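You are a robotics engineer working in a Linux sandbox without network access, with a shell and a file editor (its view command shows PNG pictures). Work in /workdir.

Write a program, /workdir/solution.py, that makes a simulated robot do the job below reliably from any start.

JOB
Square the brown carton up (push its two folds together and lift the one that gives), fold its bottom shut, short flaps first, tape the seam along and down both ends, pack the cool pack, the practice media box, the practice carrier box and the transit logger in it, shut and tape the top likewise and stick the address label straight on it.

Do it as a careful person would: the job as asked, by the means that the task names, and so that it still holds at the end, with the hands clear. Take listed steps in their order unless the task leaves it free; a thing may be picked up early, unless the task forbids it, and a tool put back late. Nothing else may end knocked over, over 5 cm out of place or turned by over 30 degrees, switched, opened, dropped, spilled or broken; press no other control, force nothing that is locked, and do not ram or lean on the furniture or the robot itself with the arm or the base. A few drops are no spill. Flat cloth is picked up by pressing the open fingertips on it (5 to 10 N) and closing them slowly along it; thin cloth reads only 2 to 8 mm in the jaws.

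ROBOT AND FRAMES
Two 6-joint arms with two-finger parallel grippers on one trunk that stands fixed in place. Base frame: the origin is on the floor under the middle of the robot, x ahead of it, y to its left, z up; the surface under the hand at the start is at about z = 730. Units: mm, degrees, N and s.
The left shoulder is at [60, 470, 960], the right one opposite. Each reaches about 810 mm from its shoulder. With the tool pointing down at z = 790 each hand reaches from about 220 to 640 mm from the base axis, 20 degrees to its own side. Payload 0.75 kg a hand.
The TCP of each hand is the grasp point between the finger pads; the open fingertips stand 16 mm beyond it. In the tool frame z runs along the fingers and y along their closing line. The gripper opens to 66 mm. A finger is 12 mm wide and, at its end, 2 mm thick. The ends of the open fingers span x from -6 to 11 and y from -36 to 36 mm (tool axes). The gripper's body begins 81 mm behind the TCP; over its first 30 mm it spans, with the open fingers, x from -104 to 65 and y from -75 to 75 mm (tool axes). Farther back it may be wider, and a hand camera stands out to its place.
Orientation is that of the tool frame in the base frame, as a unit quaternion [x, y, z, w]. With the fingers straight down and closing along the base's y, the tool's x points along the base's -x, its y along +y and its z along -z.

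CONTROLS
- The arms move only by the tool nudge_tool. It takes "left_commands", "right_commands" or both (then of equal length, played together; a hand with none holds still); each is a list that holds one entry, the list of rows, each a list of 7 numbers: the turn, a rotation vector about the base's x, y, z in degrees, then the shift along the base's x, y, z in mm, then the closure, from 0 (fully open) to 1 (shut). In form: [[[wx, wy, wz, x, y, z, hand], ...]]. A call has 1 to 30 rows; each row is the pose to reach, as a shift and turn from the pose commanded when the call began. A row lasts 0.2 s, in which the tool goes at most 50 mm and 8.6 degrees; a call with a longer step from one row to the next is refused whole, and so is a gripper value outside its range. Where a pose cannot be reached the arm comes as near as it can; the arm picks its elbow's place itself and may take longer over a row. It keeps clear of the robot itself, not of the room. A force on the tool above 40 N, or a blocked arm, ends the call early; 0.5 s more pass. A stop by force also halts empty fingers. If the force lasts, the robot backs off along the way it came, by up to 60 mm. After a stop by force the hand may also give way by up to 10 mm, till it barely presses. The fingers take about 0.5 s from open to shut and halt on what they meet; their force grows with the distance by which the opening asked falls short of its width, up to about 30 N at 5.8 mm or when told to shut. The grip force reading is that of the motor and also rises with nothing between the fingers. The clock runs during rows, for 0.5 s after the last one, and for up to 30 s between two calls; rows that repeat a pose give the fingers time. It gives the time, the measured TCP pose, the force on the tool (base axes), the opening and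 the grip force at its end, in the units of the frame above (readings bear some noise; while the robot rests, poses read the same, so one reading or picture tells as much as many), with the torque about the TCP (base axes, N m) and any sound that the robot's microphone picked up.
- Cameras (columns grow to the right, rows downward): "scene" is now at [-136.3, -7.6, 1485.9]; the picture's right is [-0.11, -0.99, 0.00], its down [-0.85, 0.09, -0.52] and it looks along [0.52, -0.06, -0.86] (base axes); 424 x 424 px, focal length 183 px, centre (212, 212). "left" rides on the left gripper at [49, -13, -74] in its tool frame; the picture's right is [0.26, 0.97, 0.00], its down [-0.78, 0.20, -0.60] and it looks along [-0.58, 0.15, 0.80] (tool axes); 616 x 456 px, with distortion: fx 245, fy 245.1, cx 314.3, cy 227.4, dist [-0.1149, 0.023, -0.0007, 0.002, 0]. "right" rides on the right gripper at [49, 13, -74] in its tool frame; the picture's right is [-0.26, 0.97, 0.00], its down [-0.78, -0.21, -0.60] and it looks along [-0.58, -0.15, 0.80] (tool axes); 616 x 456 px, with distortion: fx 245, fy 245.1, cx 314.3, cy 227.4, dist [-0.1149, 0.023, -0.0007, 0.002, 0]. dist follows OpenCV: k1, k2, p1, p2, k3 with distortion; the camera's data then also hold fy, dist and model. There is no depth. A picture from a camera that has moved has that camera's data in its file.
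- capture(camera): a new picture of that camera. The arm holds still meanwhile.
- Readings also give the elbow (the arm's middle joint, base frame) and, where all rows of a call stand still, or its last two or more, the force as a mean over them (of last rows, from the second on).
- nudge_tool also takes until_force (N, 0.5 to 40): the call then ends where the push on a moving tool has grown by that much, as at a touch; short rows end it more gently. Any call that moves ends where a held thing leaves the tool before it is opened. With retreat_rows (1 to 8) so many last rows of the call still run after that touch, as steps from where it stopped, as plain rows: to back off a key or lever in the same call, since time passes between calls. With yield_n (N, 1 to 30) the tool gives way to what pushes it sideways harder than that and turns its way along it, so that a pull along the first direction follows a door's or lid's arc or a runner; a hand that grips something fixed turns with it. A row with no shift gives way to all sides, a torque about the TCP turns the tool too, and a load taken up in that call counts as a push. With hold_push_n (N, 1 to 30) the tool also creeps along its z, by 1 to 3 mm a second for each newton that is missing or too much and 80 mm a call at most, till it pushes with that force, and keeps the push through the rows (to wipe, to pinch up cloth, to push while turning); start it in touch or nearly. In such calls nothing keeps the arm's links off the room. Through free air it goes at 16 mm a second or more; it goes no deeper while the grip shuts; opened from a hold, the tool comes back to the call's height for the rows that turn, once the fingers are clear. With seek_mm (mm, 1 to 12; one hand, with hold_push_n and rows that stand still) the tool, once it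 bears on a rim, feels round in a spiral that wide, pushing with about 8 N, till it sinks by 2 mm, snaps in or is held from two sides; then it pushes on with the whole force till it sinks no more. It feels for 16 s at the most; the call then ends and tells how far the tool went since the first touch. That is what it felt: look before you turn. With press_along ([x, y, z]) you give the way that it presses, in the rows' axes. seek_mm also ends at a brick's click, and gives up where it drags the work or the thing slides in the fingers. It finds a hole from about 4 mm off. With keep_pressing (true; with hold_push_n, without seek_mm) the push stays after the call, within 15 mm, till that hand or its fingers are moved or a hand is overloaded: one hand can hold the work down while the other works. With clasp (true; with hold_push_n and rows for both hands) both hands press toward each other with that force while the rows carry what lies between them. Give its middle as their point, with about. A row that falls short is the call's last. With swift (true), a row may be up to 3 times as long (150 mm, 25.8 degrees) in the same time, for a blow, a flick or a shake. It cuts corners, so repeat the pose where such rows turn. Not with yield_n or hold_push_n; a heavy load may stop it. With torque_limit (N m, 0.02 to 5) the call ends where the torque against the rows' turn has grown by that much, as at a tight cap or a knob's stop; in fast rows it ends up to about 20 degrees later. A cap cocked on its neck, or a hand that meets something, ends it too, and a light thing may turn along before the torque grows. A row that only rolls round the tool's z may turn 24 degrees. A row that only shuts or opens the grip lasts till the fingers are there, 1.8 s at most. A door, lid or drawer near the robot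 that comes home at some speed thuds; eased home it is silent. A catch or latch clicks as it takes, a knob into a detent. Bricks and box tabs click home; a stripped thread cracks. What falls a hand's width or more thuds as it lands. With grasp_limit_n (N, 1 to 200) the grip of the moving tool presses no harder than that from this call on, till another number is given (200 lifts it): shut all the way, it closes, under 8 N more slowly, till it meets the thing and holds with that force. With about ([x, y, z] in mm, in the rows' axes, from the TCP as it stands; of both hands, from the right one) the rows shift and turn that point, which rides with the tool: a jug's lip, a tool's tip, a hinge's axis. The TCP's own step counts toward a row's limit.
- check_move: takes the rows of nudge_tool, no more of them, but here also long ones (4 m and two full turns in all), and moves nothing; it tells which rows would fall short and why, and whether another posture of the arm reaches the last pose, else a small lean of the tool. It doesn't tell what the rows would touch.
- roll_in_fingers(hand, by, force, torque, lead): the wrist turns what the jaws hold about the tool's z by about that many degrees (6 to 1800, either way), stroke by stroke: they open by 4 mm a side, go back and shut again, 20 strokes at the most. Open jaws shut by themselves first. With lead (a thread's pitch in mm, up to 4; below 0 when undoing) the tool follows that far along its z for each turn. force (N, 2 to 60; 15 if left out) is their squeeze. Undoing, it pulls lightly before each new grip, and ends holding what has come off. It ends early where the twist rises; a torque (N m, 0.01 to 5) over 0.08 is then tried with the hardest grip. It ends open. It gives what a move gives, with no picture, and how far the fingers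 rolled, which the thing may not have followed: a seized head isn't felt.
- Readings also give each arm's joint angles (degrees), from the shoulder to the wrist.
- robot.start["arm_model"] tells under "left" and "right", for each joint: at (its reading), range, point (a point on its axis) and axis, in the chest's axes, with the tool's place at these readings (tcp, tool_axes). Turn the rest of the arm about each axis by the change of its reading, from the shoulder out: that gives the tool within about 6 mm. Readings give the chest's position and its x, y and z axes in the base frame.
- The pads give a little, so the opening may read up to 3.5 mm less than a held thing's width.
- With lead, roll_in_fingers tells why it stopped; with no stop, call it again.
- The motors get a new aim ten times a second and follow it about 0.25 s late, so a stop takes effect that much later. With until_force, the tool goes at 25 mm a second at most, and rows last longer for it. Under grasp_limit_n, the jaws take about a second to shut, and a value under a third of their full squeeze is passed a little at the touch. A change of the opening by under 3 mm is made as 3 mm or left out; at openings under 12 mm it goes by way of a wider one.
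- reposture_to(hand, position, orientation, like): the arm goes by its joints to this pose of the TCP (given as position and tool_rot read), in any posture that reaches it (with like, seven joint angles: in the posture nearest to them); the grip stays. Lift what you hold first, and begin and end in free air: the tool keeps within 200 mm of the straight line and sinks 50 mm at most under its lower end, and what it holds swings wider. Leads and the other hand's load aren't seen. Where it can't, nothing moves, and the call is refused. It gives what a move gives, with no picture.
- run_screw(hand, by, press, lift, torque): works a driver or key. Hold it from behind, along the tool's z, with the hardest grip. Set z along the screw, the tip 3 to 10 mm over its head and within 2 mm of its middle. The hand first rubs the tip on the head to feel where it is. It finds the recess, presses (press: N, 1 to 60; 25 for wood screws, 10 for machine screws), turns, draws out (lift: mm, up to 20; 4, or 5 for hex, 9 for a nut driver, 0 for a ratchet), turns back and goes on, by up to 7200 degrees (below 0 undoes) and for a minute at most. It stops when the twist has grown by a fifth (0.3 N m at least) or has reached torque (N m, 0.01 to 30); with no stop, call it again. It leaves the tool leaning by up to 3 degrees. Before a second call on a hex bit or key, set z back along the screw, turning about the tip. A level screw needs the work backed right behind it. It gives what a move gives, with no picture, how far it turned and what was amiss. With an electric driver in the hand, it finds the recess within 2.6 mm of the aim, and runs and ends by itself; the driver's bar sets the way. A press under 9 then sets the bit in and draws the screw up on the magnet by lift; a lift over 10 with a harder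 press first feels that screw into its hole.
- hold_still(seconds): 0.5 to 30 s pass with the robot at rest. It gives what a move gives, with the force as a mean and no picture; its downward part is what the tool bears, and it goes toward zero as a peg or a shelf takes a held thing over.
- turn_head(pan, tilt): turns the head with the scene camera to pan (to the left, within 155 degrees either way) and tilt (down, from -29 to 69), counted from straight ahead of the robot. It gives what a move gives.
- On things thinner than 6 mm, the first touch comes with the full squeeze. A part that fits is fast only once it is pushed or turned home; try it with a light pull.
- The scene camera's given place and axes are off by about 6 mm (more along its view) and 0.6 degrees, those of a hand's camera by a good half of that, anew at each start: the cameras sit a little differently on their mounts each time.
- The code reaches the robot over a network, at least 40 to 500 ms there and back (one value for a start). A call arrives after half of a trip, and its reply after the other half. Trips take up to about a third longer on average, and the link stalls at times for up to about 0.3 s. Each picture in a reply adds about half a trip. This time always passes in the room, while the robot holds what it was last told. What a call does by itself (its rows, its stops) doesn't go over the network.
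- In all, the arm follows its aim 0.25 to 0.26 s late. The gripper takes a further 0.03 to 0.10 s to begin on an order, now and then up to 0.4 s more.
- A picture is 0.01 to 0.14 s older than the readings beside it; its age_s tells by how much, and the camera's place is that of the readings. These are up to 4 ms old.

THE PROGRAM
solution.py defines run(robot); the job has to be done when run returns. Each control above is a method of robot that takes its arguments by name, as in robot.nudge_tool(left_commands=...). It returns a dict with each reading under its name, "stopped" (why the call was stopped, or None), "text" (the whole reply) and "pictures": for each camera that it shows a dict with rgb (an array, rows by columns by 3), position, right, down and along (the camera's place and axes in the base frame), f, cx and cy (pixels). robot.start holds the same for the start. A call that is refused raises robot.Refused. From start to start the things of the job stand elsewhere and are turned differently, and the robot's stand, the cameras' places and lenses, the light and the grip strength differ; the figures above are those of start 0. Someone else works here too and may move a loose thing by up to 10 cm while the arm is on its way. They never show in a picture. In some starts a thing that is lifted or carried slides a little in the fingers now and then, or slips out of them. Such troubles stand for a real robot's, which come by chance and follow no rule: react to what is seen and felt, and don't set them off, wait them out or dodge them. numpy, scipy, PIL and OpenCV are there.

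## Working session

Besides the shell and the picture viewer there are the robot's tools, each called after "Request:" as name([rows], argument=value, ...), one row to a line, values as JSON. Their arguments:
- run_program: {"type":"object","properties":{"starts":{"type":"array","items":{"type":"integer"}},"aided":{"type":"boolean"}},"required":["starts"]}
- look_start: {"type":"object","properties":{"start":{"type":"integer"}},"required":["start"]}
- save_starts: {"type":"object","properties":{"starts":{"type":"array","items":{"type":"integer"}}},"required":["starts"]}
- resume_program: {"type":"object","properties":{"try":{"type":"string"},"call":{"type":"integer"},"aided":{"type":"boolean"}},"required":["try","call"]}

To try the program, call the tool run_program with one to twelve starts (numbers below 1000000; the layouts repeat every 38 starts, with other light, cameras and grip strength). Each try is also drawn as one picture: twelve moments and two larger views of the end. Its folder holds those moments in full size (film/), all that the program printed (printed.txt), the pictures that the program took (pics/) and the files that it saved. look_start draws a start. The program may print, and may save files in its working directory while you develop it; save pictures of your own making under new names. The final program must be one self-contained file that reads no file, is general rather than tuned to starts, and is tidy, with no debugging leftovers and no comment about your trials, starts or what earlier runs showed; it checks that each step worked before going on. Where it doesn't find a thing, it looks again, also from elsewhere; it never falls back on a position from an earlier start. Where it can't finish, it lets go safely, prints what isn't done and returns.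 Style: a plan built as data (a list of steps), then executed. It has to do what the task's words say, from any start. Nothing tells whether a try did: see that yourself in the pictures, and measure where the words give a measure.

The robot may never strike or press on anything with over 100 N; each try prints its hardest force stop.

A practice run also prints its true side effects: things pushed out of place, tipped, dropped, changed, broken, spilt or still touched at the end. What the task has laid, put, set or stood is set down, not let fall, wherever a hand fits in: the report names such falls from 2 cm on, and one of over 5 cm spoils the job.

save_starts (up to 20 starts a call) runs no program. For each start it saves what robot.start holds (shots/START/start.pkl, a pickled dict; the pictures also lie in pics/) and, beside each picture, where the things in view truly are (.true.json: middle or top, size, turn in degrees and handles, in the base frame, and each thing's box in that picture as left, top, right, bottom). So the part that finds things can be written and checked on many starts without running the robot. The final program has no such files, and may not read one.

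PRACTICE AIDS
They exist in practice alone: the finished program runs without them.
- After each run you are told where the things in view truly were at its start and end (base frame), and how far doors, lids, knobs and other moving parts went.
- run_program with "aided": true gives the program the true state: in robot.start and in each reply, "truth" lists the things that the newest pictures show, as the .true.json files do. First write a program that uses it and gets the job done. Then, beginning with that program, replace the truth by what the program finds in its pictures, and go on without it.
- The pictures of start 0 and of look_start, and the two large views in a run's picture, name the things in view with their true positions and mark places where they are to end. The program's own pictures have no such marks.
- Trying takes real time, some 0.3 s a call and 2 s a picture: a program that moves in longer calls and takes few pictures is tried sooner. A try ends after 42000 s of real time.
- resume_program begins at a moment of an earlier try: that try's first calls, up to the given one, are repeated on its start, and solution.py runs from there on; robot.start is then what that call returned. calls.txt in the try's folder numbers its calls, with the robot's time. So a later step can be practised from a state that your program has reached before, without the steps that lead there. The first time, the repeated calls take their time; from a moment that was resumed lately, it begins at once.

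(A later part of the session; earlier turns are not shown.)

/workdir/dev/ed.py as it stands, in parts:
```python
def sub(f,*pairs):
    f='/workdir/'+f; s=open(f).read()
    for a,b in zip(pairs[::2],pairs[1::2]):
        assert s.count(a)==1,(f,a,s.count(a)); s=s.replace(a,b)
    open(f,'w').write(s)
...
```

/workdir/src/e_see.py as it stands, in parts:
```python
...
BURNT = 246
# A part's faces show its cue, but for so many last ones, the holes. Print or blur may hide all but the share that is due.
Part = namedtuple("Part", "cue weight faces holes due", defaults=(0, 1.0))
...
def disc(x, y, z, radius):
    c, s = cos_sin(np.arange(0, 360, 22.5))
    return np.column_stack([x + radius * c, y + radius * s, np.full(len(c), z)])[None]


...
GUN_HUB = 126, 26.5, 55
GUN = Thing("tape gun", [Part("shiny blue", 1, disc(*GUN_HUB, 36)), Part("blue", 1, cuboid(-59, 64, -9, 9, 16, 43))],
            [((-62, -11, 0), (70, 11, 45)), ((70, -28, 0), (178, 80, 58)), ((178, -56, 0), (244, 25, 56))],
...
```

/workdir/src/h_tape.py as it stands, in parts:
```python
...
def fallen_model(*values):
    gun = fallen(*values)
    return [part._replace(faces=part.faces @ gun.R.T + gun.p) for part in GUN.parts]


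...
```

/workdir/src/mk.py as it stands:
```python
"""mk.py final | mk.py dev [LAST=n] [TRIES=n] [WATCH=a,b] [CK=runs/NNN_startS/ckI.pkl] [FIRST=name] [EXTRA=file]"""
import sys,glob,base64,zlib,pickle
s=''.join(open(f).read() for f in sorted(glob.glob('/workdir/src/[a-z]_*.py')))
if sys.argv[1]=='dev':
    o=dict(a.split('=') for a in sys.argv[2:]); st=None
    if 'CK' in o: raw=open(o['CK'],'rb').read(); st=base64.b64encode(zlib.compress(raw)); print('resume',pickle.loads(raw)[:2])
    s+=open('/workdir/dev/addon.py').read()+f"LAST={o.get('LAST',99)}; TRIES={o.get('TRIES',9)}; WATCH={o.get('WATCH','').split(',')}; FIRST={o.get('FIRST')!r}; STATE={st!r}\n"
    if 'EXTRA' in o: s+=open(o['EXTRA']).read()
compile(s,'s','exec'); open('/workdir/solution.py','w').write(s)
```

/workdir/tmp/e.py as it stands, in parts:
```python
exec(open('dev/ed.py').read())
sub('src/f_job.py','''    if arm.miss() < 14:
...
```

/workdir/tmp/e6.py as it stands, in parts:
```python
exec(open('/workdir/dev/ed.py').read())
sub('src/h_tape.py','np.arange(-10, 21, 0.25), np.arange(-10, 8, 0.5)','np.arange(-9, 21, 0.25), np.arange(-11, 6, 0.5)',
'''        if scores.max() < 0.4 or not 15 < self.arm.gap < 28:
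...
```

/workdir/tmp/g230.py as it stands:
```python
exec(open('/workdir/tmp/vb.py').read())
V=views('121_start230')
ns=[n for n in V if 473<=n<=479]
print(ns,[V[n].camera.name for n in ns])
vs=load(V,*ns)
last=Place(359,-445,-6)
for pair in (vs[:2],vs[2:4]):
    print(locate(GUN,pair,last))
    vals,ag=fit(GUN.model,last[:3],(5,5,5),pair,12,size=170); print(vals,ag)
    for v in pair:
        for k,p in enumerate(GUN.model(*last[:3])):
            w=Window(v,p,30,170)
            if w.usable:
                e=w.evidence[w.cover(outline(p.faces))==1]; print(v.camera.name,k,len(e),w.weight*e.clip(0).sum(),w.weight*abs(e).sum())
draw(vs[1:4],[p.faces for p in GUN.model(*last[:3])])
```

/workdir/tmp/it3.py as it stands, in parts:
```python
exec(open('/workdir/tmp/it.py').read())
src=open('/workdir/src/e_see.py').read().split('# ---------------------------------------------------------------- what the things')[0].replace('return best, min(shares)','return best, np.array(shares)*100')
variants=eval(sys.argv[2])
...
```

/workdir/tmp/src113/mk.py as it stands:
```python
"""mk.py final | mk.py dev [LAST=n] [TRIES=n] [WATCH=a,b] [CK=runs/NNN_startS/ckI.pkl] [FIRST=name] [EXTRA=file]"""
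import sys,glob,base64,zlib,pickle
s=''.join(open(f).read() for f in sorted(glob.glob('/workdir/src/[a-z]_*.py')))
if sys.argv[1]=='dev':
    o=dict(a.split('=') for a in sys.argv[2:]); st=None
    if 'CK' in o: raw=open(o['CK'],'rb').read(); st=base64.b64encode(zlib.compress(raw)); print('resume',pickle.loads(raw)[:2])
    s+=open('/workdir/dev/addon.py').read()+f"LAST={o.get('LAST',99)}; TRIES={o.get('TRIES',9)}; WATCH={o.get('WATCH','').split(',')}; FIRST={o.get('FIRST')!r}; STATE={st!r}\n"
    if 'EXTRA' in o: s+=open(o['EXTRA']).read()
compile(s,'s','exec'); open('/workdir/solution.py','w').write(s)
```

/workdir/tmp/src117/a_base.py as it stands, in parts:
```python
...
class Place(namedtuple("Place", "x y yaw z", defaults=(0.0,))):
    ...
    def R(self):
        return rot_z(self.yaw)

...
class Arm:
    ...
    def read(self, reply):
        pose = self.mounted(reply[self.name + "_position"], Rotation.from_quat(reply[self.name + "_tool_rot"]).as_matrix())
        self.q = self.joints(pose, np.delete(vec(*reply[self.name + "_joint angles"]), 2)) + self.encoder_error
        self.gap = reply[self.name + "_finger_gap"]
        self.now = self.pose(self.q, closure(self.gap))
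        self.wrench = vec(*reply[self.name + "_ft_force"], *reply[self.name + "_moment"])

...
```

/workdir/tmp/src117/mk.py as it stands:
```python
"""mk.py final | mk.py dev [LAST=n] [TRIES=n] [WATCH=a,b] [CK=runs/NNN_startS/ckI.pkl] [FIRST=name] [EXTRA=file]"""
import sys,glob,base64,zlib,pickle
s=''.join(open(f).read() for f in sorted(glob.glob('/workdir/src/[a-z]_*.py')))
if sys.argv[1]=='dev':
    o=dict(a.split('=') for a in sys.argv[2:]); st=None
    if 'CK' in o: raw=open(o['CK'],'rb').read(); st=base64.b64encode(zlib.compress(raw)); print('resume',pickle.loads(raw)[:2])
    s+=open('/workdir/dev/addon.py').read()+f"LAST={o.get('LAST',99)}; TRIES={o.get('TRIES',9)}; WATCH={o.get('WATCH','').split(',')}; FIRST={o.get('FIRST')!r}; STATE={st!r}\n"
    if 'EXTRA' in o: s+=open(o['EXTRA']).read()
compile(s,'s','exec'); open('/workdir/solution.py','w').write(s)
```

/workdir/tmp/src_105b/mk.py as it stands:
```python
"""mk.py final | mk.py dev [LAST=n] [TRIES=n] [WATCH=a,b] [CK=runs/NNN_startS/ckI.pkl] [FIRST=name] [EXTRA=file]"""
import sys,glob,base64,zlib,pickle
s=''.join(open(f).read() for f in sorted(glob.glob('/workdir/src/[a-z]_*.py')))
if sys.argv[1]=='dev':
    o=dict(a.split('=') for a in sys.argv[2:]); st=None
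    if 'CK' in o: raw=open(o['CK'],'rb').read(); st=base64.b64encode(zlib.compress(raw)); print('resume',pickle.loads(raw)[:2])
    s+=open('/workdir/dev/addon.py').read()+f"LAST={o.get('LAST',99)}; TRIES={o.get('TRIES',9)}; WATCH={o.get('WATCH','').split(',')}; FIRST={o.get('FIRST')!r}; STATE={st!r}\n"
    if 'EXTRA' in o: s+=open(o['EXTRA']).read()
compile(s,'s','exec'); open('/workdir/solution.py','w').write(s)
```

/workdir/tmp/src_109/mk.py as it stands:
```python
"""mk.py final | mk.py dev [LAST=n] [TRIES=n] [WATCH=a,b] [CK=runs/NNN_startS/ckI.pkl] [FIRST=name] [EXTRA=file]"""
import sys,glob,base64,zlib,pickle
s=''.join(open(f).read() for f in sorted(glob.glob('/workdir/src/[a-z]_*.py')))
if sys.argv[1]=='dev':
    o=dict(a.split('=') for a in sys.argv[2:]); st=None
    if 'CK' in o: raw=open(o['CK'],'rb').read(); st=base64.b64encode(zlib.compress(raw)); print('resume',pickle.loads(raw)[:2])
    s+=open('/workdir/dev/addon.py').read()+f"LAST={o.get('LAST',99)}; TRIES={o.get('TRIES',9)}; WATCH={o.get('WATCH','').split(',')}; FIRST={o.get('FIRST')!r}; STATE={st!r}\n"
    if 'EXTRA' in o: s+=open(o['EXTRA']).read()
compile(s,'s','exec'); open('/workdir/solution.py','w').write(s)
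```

```bash
cd /workdir && cat > tmp/e1.py <<'E'
exec(open('dev/ed.py').read())
sub('src/e_see.py','Part("shiny blue", 1, disc(*GUN_HUB, 36))','Part("shiny blue", 1, disc(*GUN_HUB, 36), due=0.3)',
 'Print or blur may hide','Print, blur or glare may hide')
sub('src/h_tape.py','part._replace(faces=part.faces @ gun.R.T + gun.p)','part._replace(faces=part.faces @ gun.R.T + gun.p, due=1.0)')
E
python3 tmp/e1.py && python3 tmp/g230.py && cat src/g_carton.py && grep -n "== 7" -A1 runs/121_start230/log.txt | head; ls runs/121_start230
```

```text
[474, 475, 477, 478] ['scene', 'right', 'scene', 'right']
Place(x=np.float64(359.0), y=np.float64(-445.0), yaw=np.float64(-5.7), z=0.0)
[ 359.  -445.    -5.7] 0.9853276182356389
scene 0 3364 274.6465257352942 302.652049632353
scene 1 2228 442.93887910396717 449.13469305745554
right 0 2971 821.7170988366094 866.7451961891419
right 1 1188 2731.5718779369176 2731.5718779369176
Place(x=np.float64(359.0), y=np.float64(-445.0), yaw=np.float64(-5.4), z=0.0)
[ 359.  -445.    -5.4] 0.7541962068206413
scene 0 3370 107.70155537683826 134.46304457720592
scene 1 2227 447.97508464432286 452.2612380300958
right 0 1799 82.72776553386166 584.8197670879273
right 1 1333 2668.195912697105 2678.4706689903546


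# ---------------------------------------------------------------- opening the flat carton

def sliding_way(job):
    """Places through which the flat carton gets to its spot without brushing the tape gun."""
    start = job.places[FLAT]
    gun = job.places[GUN].world(np.vstack([disc(124, 27, 5, 53)[0], skin((-62, 0, 5), (70, 11, 5))]))
    way = [start]
    for share in np.linspace(0, 1, 7)[1:]:
        place = start.toward(job.flat_spot, share)
        while FLAT.blocks(place)[0].gap(gun) < 8:
            place = place._replace(y=place.y + 3)
        way.append(place)
    return way


def slide_flat(job):
    rig = job.rig

    def hands(place, start, z, press=0.0, drag=0.0):
        station = {}
        for arm, along in zip(rig.arms, (78, -130)):
            spot = (np.clip(0.5 * (390 - start.world((0, along, 0))[0]), -35, 50), along, z)
            x, y, _ = max((end.world(spot) - arm.shoulder for end in (start, job.flat_spot)), key=norm)
            R = rot_z(bearing(y, x) - start.yaw / 2) @ rot_y(-np.clip((np.hypot(x, y) - 535) / 3.5, 6, 28)) @ DOWN
            onward = unit(job.flat_spot.world(spot) - start.world(spot)) @ place.R
            station[arm] = place.tip(spot, R, onward * drag - Z * press)
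        return station

    for _ in range(4):
        clear_room(job)
        start = job.approach(FLAT, lambda place: hands(place, place, 85))
        if start.distance(job.flat_spot) < 16:
            return
        way = sliding_way(job)
        rig.move(hands(start, start, 28), speed=20)
        rig.move(hands(start, start, 10, 4), speed=6)
        rig.move(*(hands(place, start, 10, 4, 3) for place in way), speed=9, turn=2.5)
        rig.move(hands(way[-1], start, 85), speed=15)
        job.places[FLAT] = way[-1]
        job.find(FLAT, *rig.arms)
    raise Trouble("the flat carton does not follow the fingers")


def buckle(job):
    """Push the folds together and lift the right one. Gives the carton's place and where the folds' fingers stood."""
    rig, (left, right) = job.rig, job.rig.arms

    def hands(flat, left_tip, right_tip, left_force=ZERO, right_force=ZERO):
        return {left: flat.tip(left_tip, sideways(left, 22), left_force), right: flat.tip(right_tip, sideways(right, 0), right_force)}

    def tips():
        return [flat.local(arm.now.tip) * (0, 1, 1) for arm in rig.arms]

    flat = job.approach(FLAT, *(lambda flat, z=z: hands(flat, (0, 126, z), (0, -280, z)) for z in (85, 22)))
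    if flat.distance(job.flat_spot) > 25:
        raise Trouble("the flat carton is off its spot")
    rig.move(hands(flat, (0, 126, 0), (0, -280, -3), (0, 0, -5)), speed=5)
    pin, heel = tips()
    if max(pin[2], heel[2]) > 7:
        raise Trouble("a finger came down on the carton")
    rig.move(hands(flat, pin, heel + Z * 4, (0, 0, -8)))
    heel[1] = pin[1] - 388

    def squeeze(push, lift=0, press=0):
        return hands(flat, pin, heel + (0, lift ** 2 / 500, lift), (0, -0.7 * push, -10), (0, push, -press))

    rig.move(squeeze(3, 4), squeeze(4, press=5), squeeze(8, press=4), speed=3.5)
    heel = tips()[1]
    push = min(16 + 1.5 * job.attempt, 21)
    rig.move(squeeze(8, 18), speed=3)
    span = np.subtract(*tips())[1]
    rig.move(squeeze(push, 18), speed=4, hold=3)
    rig.move(squeeze(push, 45), squeeze(14, 68), speed=3.5)
    if span - np.subtract(*tips())[1] < 12.5:
        rig.move(squeeze(3, 4), hands(flat, pin + (0, 5, 15), heel + (0, -12, 15)), speed=8)
        raise Trouble("neither fold gave")
    return flat, pin, heel


def open_up(job):
    """Raise the fold that has given till the carton stays open."""
    rig, (left, right) = job.rig, job.rig.arms

    def fold(angle, push=0.0, off=ZERO):
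        c, s = cos_sin(angle)
        return {right: flat.tip(heel + (0, 150 * (1 - c), 150 * s - angle / 10) + off, sideways(right, 0), Y * push)}

    if not job.box:
        slide_flat(job)
        flat, pin, heel = buckle(job)
        del job.places[FLAT]
        job.box = Box(*flat.world((0, pin[1] - 195, 0))[:2], flat.yaw, 0, -90, -64, 0, 0, 0, 0, ON_FLAPS).resting()
        rig.move({left: flat.tip(pin, sideways(left, 28), (0, -1, -5)), **fold(38, 2)}, speed=8)
        rig.move(*(fold(angle, 1) for angle in (45, 56, 67, 80, 67, 56, 45)), speed=12)
        rig.move({left: flat.tip(pin + (0, 15, 40), sideways(left, 28)), **fold(45, off=(0, -45, 15))}, speed=12)
    job.box, agreement = job.box.fitted(rig.look("scene", *rig.arms), shear=8)
    if job.box.shear < -74 or agreement < 0.85:
        job.box, job.places[FLAT] = None, job.flat_spot
        raise Trouble("the carton has stayed flat")


def square_up(job):
    """Bend the lying carton as far past square as it goes, for it springs back.

    The right hand pushes its upper corner against the left hand at its lower one. Before that has to make way,
    the right hand bears down, so that the table holds the carton.
    """
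    rig, (left, right) = job.rig, job.rig.arms

    def base(box):
        return Place(*box.middle.world(-Y * HALF_WIDTH * cos_sin(box.shear)[1])[:2], box.yaw)

    def pin(box, off=ZERO, press=0.0):
        return {left: base(box).tip(vec(0, 127, 4) + off, sideways(left, 37), -press * vec(0, 0.2, 1))}

    def corner(box, angle, off=ZERO, force=ZERO):
        c, s = cos_sin(angle)
        return {right: base(box).tip(vec(0, -105 - 146 * c, 150 * s - 12) + off, rot_x(21) @ DOWN, force, finger=-1)}

    def leaning(box, y, shear):
        return box._replace(**Place(*base(box).world(Y * y)[:2], box.yaw)._asdict(), shear=shear).resting()

    def squat(box):
        return max(box.shear + 82, job.slant)

    def hands(out, up):
        return lambda box: {**pin(box, (0, out / 3, up + 20)), **corner(box, squat(box), (0, -out, up))}

    if job.attempt and abs(job.see_box(shear=8).shear) < 20:
        return
    if abs(base(job.box).y - job.flat_spot.y) > 110:
        raise Trouble("the carton has slid too near the other things")
    box = job.approach(None, hands(40, 50), hands(21, 0), shear=8)
    rig.move(pin(box, press=3.5), speed=5)
    rig.move(*(corner(box, angle, force=Y) for angle in np.linspace(squat(box), 89, 6)), speed=9)
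    off = ZERO
    for _ in range(6):
        span = base(box).local(left.now.tip)[1] - base(box).local(right.now.tip)[1]
        lack = vec(0, span - 196, 26 - (right.now.p[2] - right.goal.p[2]))
        if lack.max() < 4:
            break
        off = off + np.clip(lack, 0, 10) * (0, 0.8, -1)
        rig.move(corner(box, 89, off, Y), speed=4)
    height = right.now.p[2]
    rig.move(*(pin(box, way) for way in ((0, 12, 8), (0, 70, 80), (0, 180, 200))), speed=20)
    missed = lack[2] > 12
    if missed or right.now.p[2] < height - 8:
        rig.move(corner(box, 75, (0, -10, 20)), corner(box, 90, (0, -80, 60)), speed=12)
        job.slant += -5 if missed else 4
        job.box = box if missed else leaning(box, 30, -55)
        raise Trouble("the carton's corner is not under the finger")
    rig.move(*(corner(box, angle, off + Z * max(0.7 * (angle - 115), 0), Y) for angle in np.linspace(96, 137, 7)), speed=8)
    rig.move(corner(box, 125, Z * 26), corner(box, 95, (0, -15, 44)), corner(box, 90, (0, -80, 60)), speed=12)
    job.box = leaning(box, -15, -12)
    if abs(job.see_box(shear=6).shear) > 25:
        raise Trouble("the carton sprang back out of square")


# ---------------------------------------------------------------- carrying the carton between the hands

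def clasp(arm, middle, turn, tilt, gap=0.0, force=0.0, spot=ZERO, roll=0.0, spin=0.0, grip=OPEN):
    """Fingertips against an end wall of the carton, which is turned by turn about its middle."""
    R = turn @ rot_y(roll) @ sideways(arm, 90 - tilt) @ rot_z(spin)
    inward = -arm.side * turn[:, 1]
    edge = np.clip(29 * R[:, 0] @ inward, -5, 5)
    return middle.pose(turn @ spot - inward * (HALF_LENGTH + gap), R, vec(edge, 0, FINGER), inward * force, grip)


def raised(place, by):
    return place._replace(z=place.z + by)


def stand_up(job):
    """Turn the lying carton so that its bottom flaps point up."""
    rig, (left, right) = job.rig, job.rig.arms

    def hands(middle, angle, gap=0.0, force=7.0):
        shared = dict(middle=middle, turn=rot_y(angle), gap=gap, force=0 if gap else force, spot=Z * 26)
        return {left: clasp(left, tilt=16, roll=-45, **shared),
                right: clasp(right, tilt=16 * (1 - angle / 45), roll=45, spin=180, **shared)}

    start = job.approach(None, lambda box: hands(raised(box.middle, 80), 0, 60), lambda box: hands(box.middle, 0, 25), shear=4).middle
    end = job.folding_spot._replace(z=ON_FLAPS)
    rig.move(hands(start, 0), speed=6)
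    rig.move(hands(raised(start, 30), 0), speed=10)
    rig.move(*(hands(raised(end, 50), angle) for angle in range(0, 91, 15)), hands(raised(end, 12), 90), speed=14, turn=5)
    rig.move(hands(raised(end, -3), 90), speed=4)
    rig.move(hands(end, 90, 25), hands(raised(end, 120), 90, 90), speed=15)
    job.box = job.box._replace(**end._asdict(), pitch=0)
    job.see_box(shear=4)


def slide_box(job, spot, within):
    """Slide the standing carton to a spot."""
    rig = job.rig

    def hands(middle, gap=0.0):
        relief = np.clip(3 * (max(job.box.yaw, spot.yaw) - 18), 0, 45)  # keeps the left wrist off its stops
        stretch = 0.7 * max(relief - 12, 0)  # and the right one within its reach
        return {arm: clasp(arm, middle, rot_z(job.box.shear), tilt, gap, 0 if gap else 6, Z * (33 - abs(roll) / 2), roll, 180)
                for arm, tilt, roll in zip(rig.arms, (16, 26 + stretch), (relief, -stretch))}

    for _ in range(3):
        if job.box.middle.distance(spot) < within:
            return
        start = job.approach(None, lambda box: hands(raised(box.middle, 70), 55), lambda box: hands(box.middle, 22)).middle
        end = spot._replace(z=start.z)
        rig.move(hands(start), speed=6)
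        rig.move(hands(raised(start, 3)), hands(raised(end, 3)), speed=8, turn=2)
        rig.move(hands(end), speed=5)
        rig.move(hands(end, 25), hands(raised(end, 70), 55), speed=15)
        job.box = job.box._replace(**end._asdict())
        job.see_box()
    if job.box.middle.distance(spot) > 2 * within:
        raise Trouble("the carton does not slide to its spot")


def turn_over(job):
    """Set the carton on its taped bottom: the left hand turns it, the shut right one is the pivot."""
    rig, (left, right) = job.rig, job.rig.arms

    def hands(middle, angle, gap=0.0):
        force, turn = 0 if gap else 7, rot_y(-angle) @ rot_z(job.box.shear)
        pivot = turn @ (0, -HALF_LENGTH, -19) + Y * HALF_LENGTH
        return {left: clasp(left, middle, turn, 14 * cos_sin(angle)[0], gap, force, Z * -19),
                right: clasp(right, middle, np.eye(3), 14, gap, force, pivot, spin=180, grip=SHUT)}

    start = job.approach(None, lambda box: hands(raised(box.middle, 100), 0, 70), lambda box: hands(box.middle, 0, 25)).middle
    end = job.folding_spot._replace(z=ON_BOTTOM)
    high = end._replace(z=180)
    rig.move(hands(start, 0), speed=6)
    rig.move(hands(raised(start, 40), 0), hands(high, 0), speed=10, turn=2)
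    rig.move(*(hands(high, angle) for angle in range(15, 181, 15)), turn=5)
    rig.move(hands(raised(end, 15), 180), speed=10)
    rig.move(hands(raised(end, -2), 180), speed=4)
    rig.move(hands(raised(end, 4), 180, 25), hands(raised(end, 160), 180, 70), speed=15)
    job.box, job.taped = Box(*end, 0, -job.box.shear, 0, 0, 0, 0, ON_BOTTOM), False
    job.see_box()


# ---------------------------------------------------------------- the flaps

LOCKING = 19  # from this fold on, a long flap keeps the short ones down


def inspect(job):
    """Look at the carton from both ends, to see how far its flaps are folded."""
    relief = rot_z(min(24 - job.box.yaw, 0))  # the wrists follow the carton's turn only so far
    job.travel({arm: job.box.lid.tip((0, 185 * arm.side, 55), relief @ sideways(arm, 80)) for arm in job.rig.arms})
    views, free = job.rig.look("scene", *job.rig.arms), dict.fromkeys(FLAPS, 24)
    box, agreement = job.box.fitted(views, **free)
    if agreement < 0.9:
        raise Trouble("the carton does not stand as it should")
    if not job.taped:
        upright = box._replace(near=min(box.near, 0), far=min(box.far, 0))
        box = box.or_else(upright.fitted(views, x=0, y=0, yaw=0, near=16, far=16)[0], views)
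    job.box = box._replace(**{flap: min(getattr(box, flap), 90) for flap in FLAPS})
    return views


def spread_flaps(job):
    """Bend the long flaps outward, to let the hand in."""
    rig = job.rig

    def hands(box, angle, back=0.0, up=0.0):
        c, s = cos_sin(angle)
        station = {}
        for arm in rig.arms:
            mirror = vec(-arm.side, 1, 1)
            outward = vec(c, 0, -s) * mirror
            point = vec(75 + 55 * s, 0, 55 * c + up) * mirror - outward * (back + 4)
            R = rot_y(arm.side * (12 - angle / 10)) @ sideways(arm, 40)
            station[arm] = box.rim.tip(point, R, ZERO if back else outward * 4.5, SHUT)
        return station

    box = job.approach(None, lambda box: hands(box, 0, 16, 70))
    rig.move(hands(box, 0, 16), speed=25)
    rig.settle(*rig.arms)
    rig.move(*(hands(box, angle) for angle in (0, 15, 30, 45)), speed=8)
    rig.move(hands(box, 5, 10), hands(box, 0, 12, 70), speed=15)
    job.box = box._replace(near=-14, far=-14)
    inspect(job)
    if max(job.box.near, job.box.far) > -6:
        raise Trouble("the long flaps do not stay apart")


def fold_short_flaps(job):
    rig = job.rig

    def hands(box, angle, out=0.0, up=0.0):
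        radius = np.interp(angle, (30, 60, 90, 120), (55, 52, 42, 36)) + up
        lean = np.interp(angle, (0, 30, 60, 90, 120), (78, 55, 30, 22, 18))
        c, s = cos_sin(angle)
        off = out + 3 + 5 * abs(cos_sin(angle + lean)[0])
        push = 0 if out else (40 + 1.5 * angle) / radius
        return {arm: box.rim.tip((0, arm.side * (110 - radius * s + off * c), radius * c + off * s - 3.75), sideways(arm, lean),
                                 -push * vec(0, arm.side * c, s)) for arm in rig.arms}

    slide_box(job, job.folding_spot, 30)
    box = job.approach(None, lambda box: hands(box, 0, 60, 20), lambda box: hands(box, 0, 22), shear=3, near=8, far=8)
    rig.move(*(hands(box, angle) for angle in range(0, 91, 10)), speed=8, turn=4)
    rig.move(hands(box, 108), speed=4)
    rig.move(hands(box, 90), hands(box, 60), hands(box, 45, 20), hands(box, 40, 50, 80), speed=15)
    job.box = box._replace(left=50, right=50, shear=np.clip(box.shear, -2.4, 2.4))
    inspect(job)
    if min(job.box.left, job.box.right) < 33:
        raise Trouble("the short flaps do not stay folded")


def on_long_flap(box, side, angle, y, R, radius=56.0, off=0.0, press=0.0, finger=0):
    """Fingertips on the outside of the near (-1) or far (1) long flap, bending it to the angle, or off it."""
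    c, s = cos_sin(angle)
    outward = vec(side * c, 0, s)
    point = vec(side * (77 - radius * s), y, radius * c) + outward * (3 + off)
    force = ZERO if off else -outward * min(45 + 2.9 * angle, 226) / radius - Z * press
    return box.rim.tip(point, R, force, OPEN if finger else SHUT, finger)


def fold_far_flap(job):
    """Both hands hold the short flaps down while the right one rolls the far flap over them; the left one creases it."""
    rig, (left, right) = job.rig, job.rig.arms

    def near_hand(box, point, lean=55, force=ZERO):
        return {left: box.rim.tip(point, rot_z(-14) @ sideways(left, lean), force)}

    def far_hand(box, point, roll=0, force=ZERO):
        return {right: box.rim.tip(point, rot_y(-min(1.1 * roll, 22)) @ sideways(right, 52) @ rot_z(-roll), force, finger=-1)}

    def astride(box, y, z):
        near, far = (55 * cos_sin(min(fold, 0))[1] for fold in (box.near, box.far))
        return {**near_hand(box, (near - 74, y, z + 5)), **far_hand(box, (34 - far, -y, z))}

    def crease(angle, radius=56, **contact):
        return {left: on_long_flap(box, 1, angle, 25, sideways(left, 12), radius, finger=-1, **contact)}

    if job.box.far > LOCKING:
        return
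    slide_box(job, job.folding_spot, 35)
    box = job.approach(None, lambda box: astride(box, 120, 110), near=8, far=8)
    rig.move(astride(box, 84, 50), speed=20)
    rig.move({**near_hand(box, (-74, 84, 26)), **far_hand(box, (25, -86, 22))}, speed=8)
    rig.settle(left, right, tries=2)
    rig.move({**near_hand(box, (-74, 84, -8), force=(0, 0, -10)), **far_hand(box, (25, -86, -8), 0, (0, 0, -11))}, speed=8)
    rig.move(*(far_hand(box, (25, -86, -8), roll, (-roll / 30, 0, -11)) for roll in (20, 40, 57)), turn=4)
    rig.move(near_hand(box, (-70, 84, 90), 40), crease(45, off=35), speed=15)
    rig.move(crease(45, off=12), speed=12)
    rig.settle(left)
    rig.move(crease(45), crease(60, press=1.5), speed=6)
    rig.bear_down(left)
    rig.move(*(far_hand(box, (x, -86, -8), roll, (0, 0, -1)) for x, roll in ((20, 40), (18, 18))), turn=4)
    rig.move(far_hand(box, (14, -90, 8), 18), far_hand(box, (5, -140, 16), 18), speed=6)
    rig.move({**crease(75, 54, press=2), **far_hand(box, (5, -160, 25), 18)}, crease(90, 52, press=5), speed=6)
    rig.move(crease(70, 54), crease(45, off=5), near_hand(box, (5, 45, 90), 25), speed=12)
    job.box = box._replace(far=47, left=88, right=88)
    inspect(job)
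    if job.box.far <= LOCKING:
        raise Trouble("the far flap does not stay over the short ones")


def fold_near_flap(job):
    """The left hand holds the far flap and with it the carton down, the right one folds."""
    rig, (left, right) = job.rig, job.rig.arms

    def hand(arm, box, angle, **contact):
        return {arm: on_long_flap(box, arm.side, angle, 30 * arm.side, sideways(arm, 28), **contact)}

    def hands(box, off):
        return {**hand(left, box, min(box.far, 44), off=off), **hand(right, box, box.near, off=1.6 * off)}

    def sweep(arm, start, press, creased=False):
        return [hand(arm, box, angle, radius=62 - angle / 9, press=press * (angle == 90), off=float(creased and angle < 75))
                for angle in np.linspace(start, 90, 6)]

    slide_box(job, job.folding_spot, 40)
    box = job.approach(None, lambda box: {arm: pose.shifted(Z * 40) for arm, pose in hands(box, 18).items()}, near=6)
    rig.move(hands(box, 12), speed=15)
    rig.settle(left, right, tries=2)
    rig.move(hands(box, 0.5), *sweep(left, 50, 6, creased=True), speed=5)
    rig.move(*sweep(right, box.near, 3), speed=7)
    rig.move(*({**hand(left, box, angle, off=off), **hand(right, box, angle, off=off)} for angle, off in ((70, 0), (45, 8), (30, 50))),
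             speed=12)
    job.box = box._replace(near=47, far=47)
    inspect(job)
    if min(job.box.near, job.box.far) < 38:
        raise Trouble("the long flaps spring back too far")
152:== 7 tape the bottom call 210 clock 345 09:47:11
153-211 351 t slide_box:1460 l[6 170 39]e[0 0 -3] r[-7 -170 48]e[0 0 0]  
calls.txt
ck1.pkl
ck2.pkl
ck3.pkl
ck4.pkl
ck5.pkl
ck6.pkl
ck7.pkl
film
film.png
log.txt
pics
printed.txt
solution.py
views.pkl
```

```bash
cd /workdir && cp -r src tmp/src122 && python3 src/mk.py final && python3 -c "import solution" && wc solution.py && head -30 solution.py && grep -n "truth\|open(\|pickle" solution.py
```

```text
  2241  13083 105778 solution.py
"""Erect, fill, tape and label a carton with a two-armed robot. Units: mm, degrees, N."""
import contextlib
import itertools
from collections import namedtuple

import cv2
import numpy as np
from scipy.optimize import least_squares
from scipy.spatial.transform import Rotation


class Trouble(Exception):
    """A step did not turn out as it should."""


class Overload(Trouble):
    """The robot ended a move because of the force that it read."""


# ---------------------------------------------------------------- geometry

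X, Y, Z = np.eye(3)
ZERO = np.zeros(3)
TABLE = 730.0
FINGER = 16.0
OPEN, SHUT = 0.0, 1.0


def vec(*values):
    return np.array(values, float)
```

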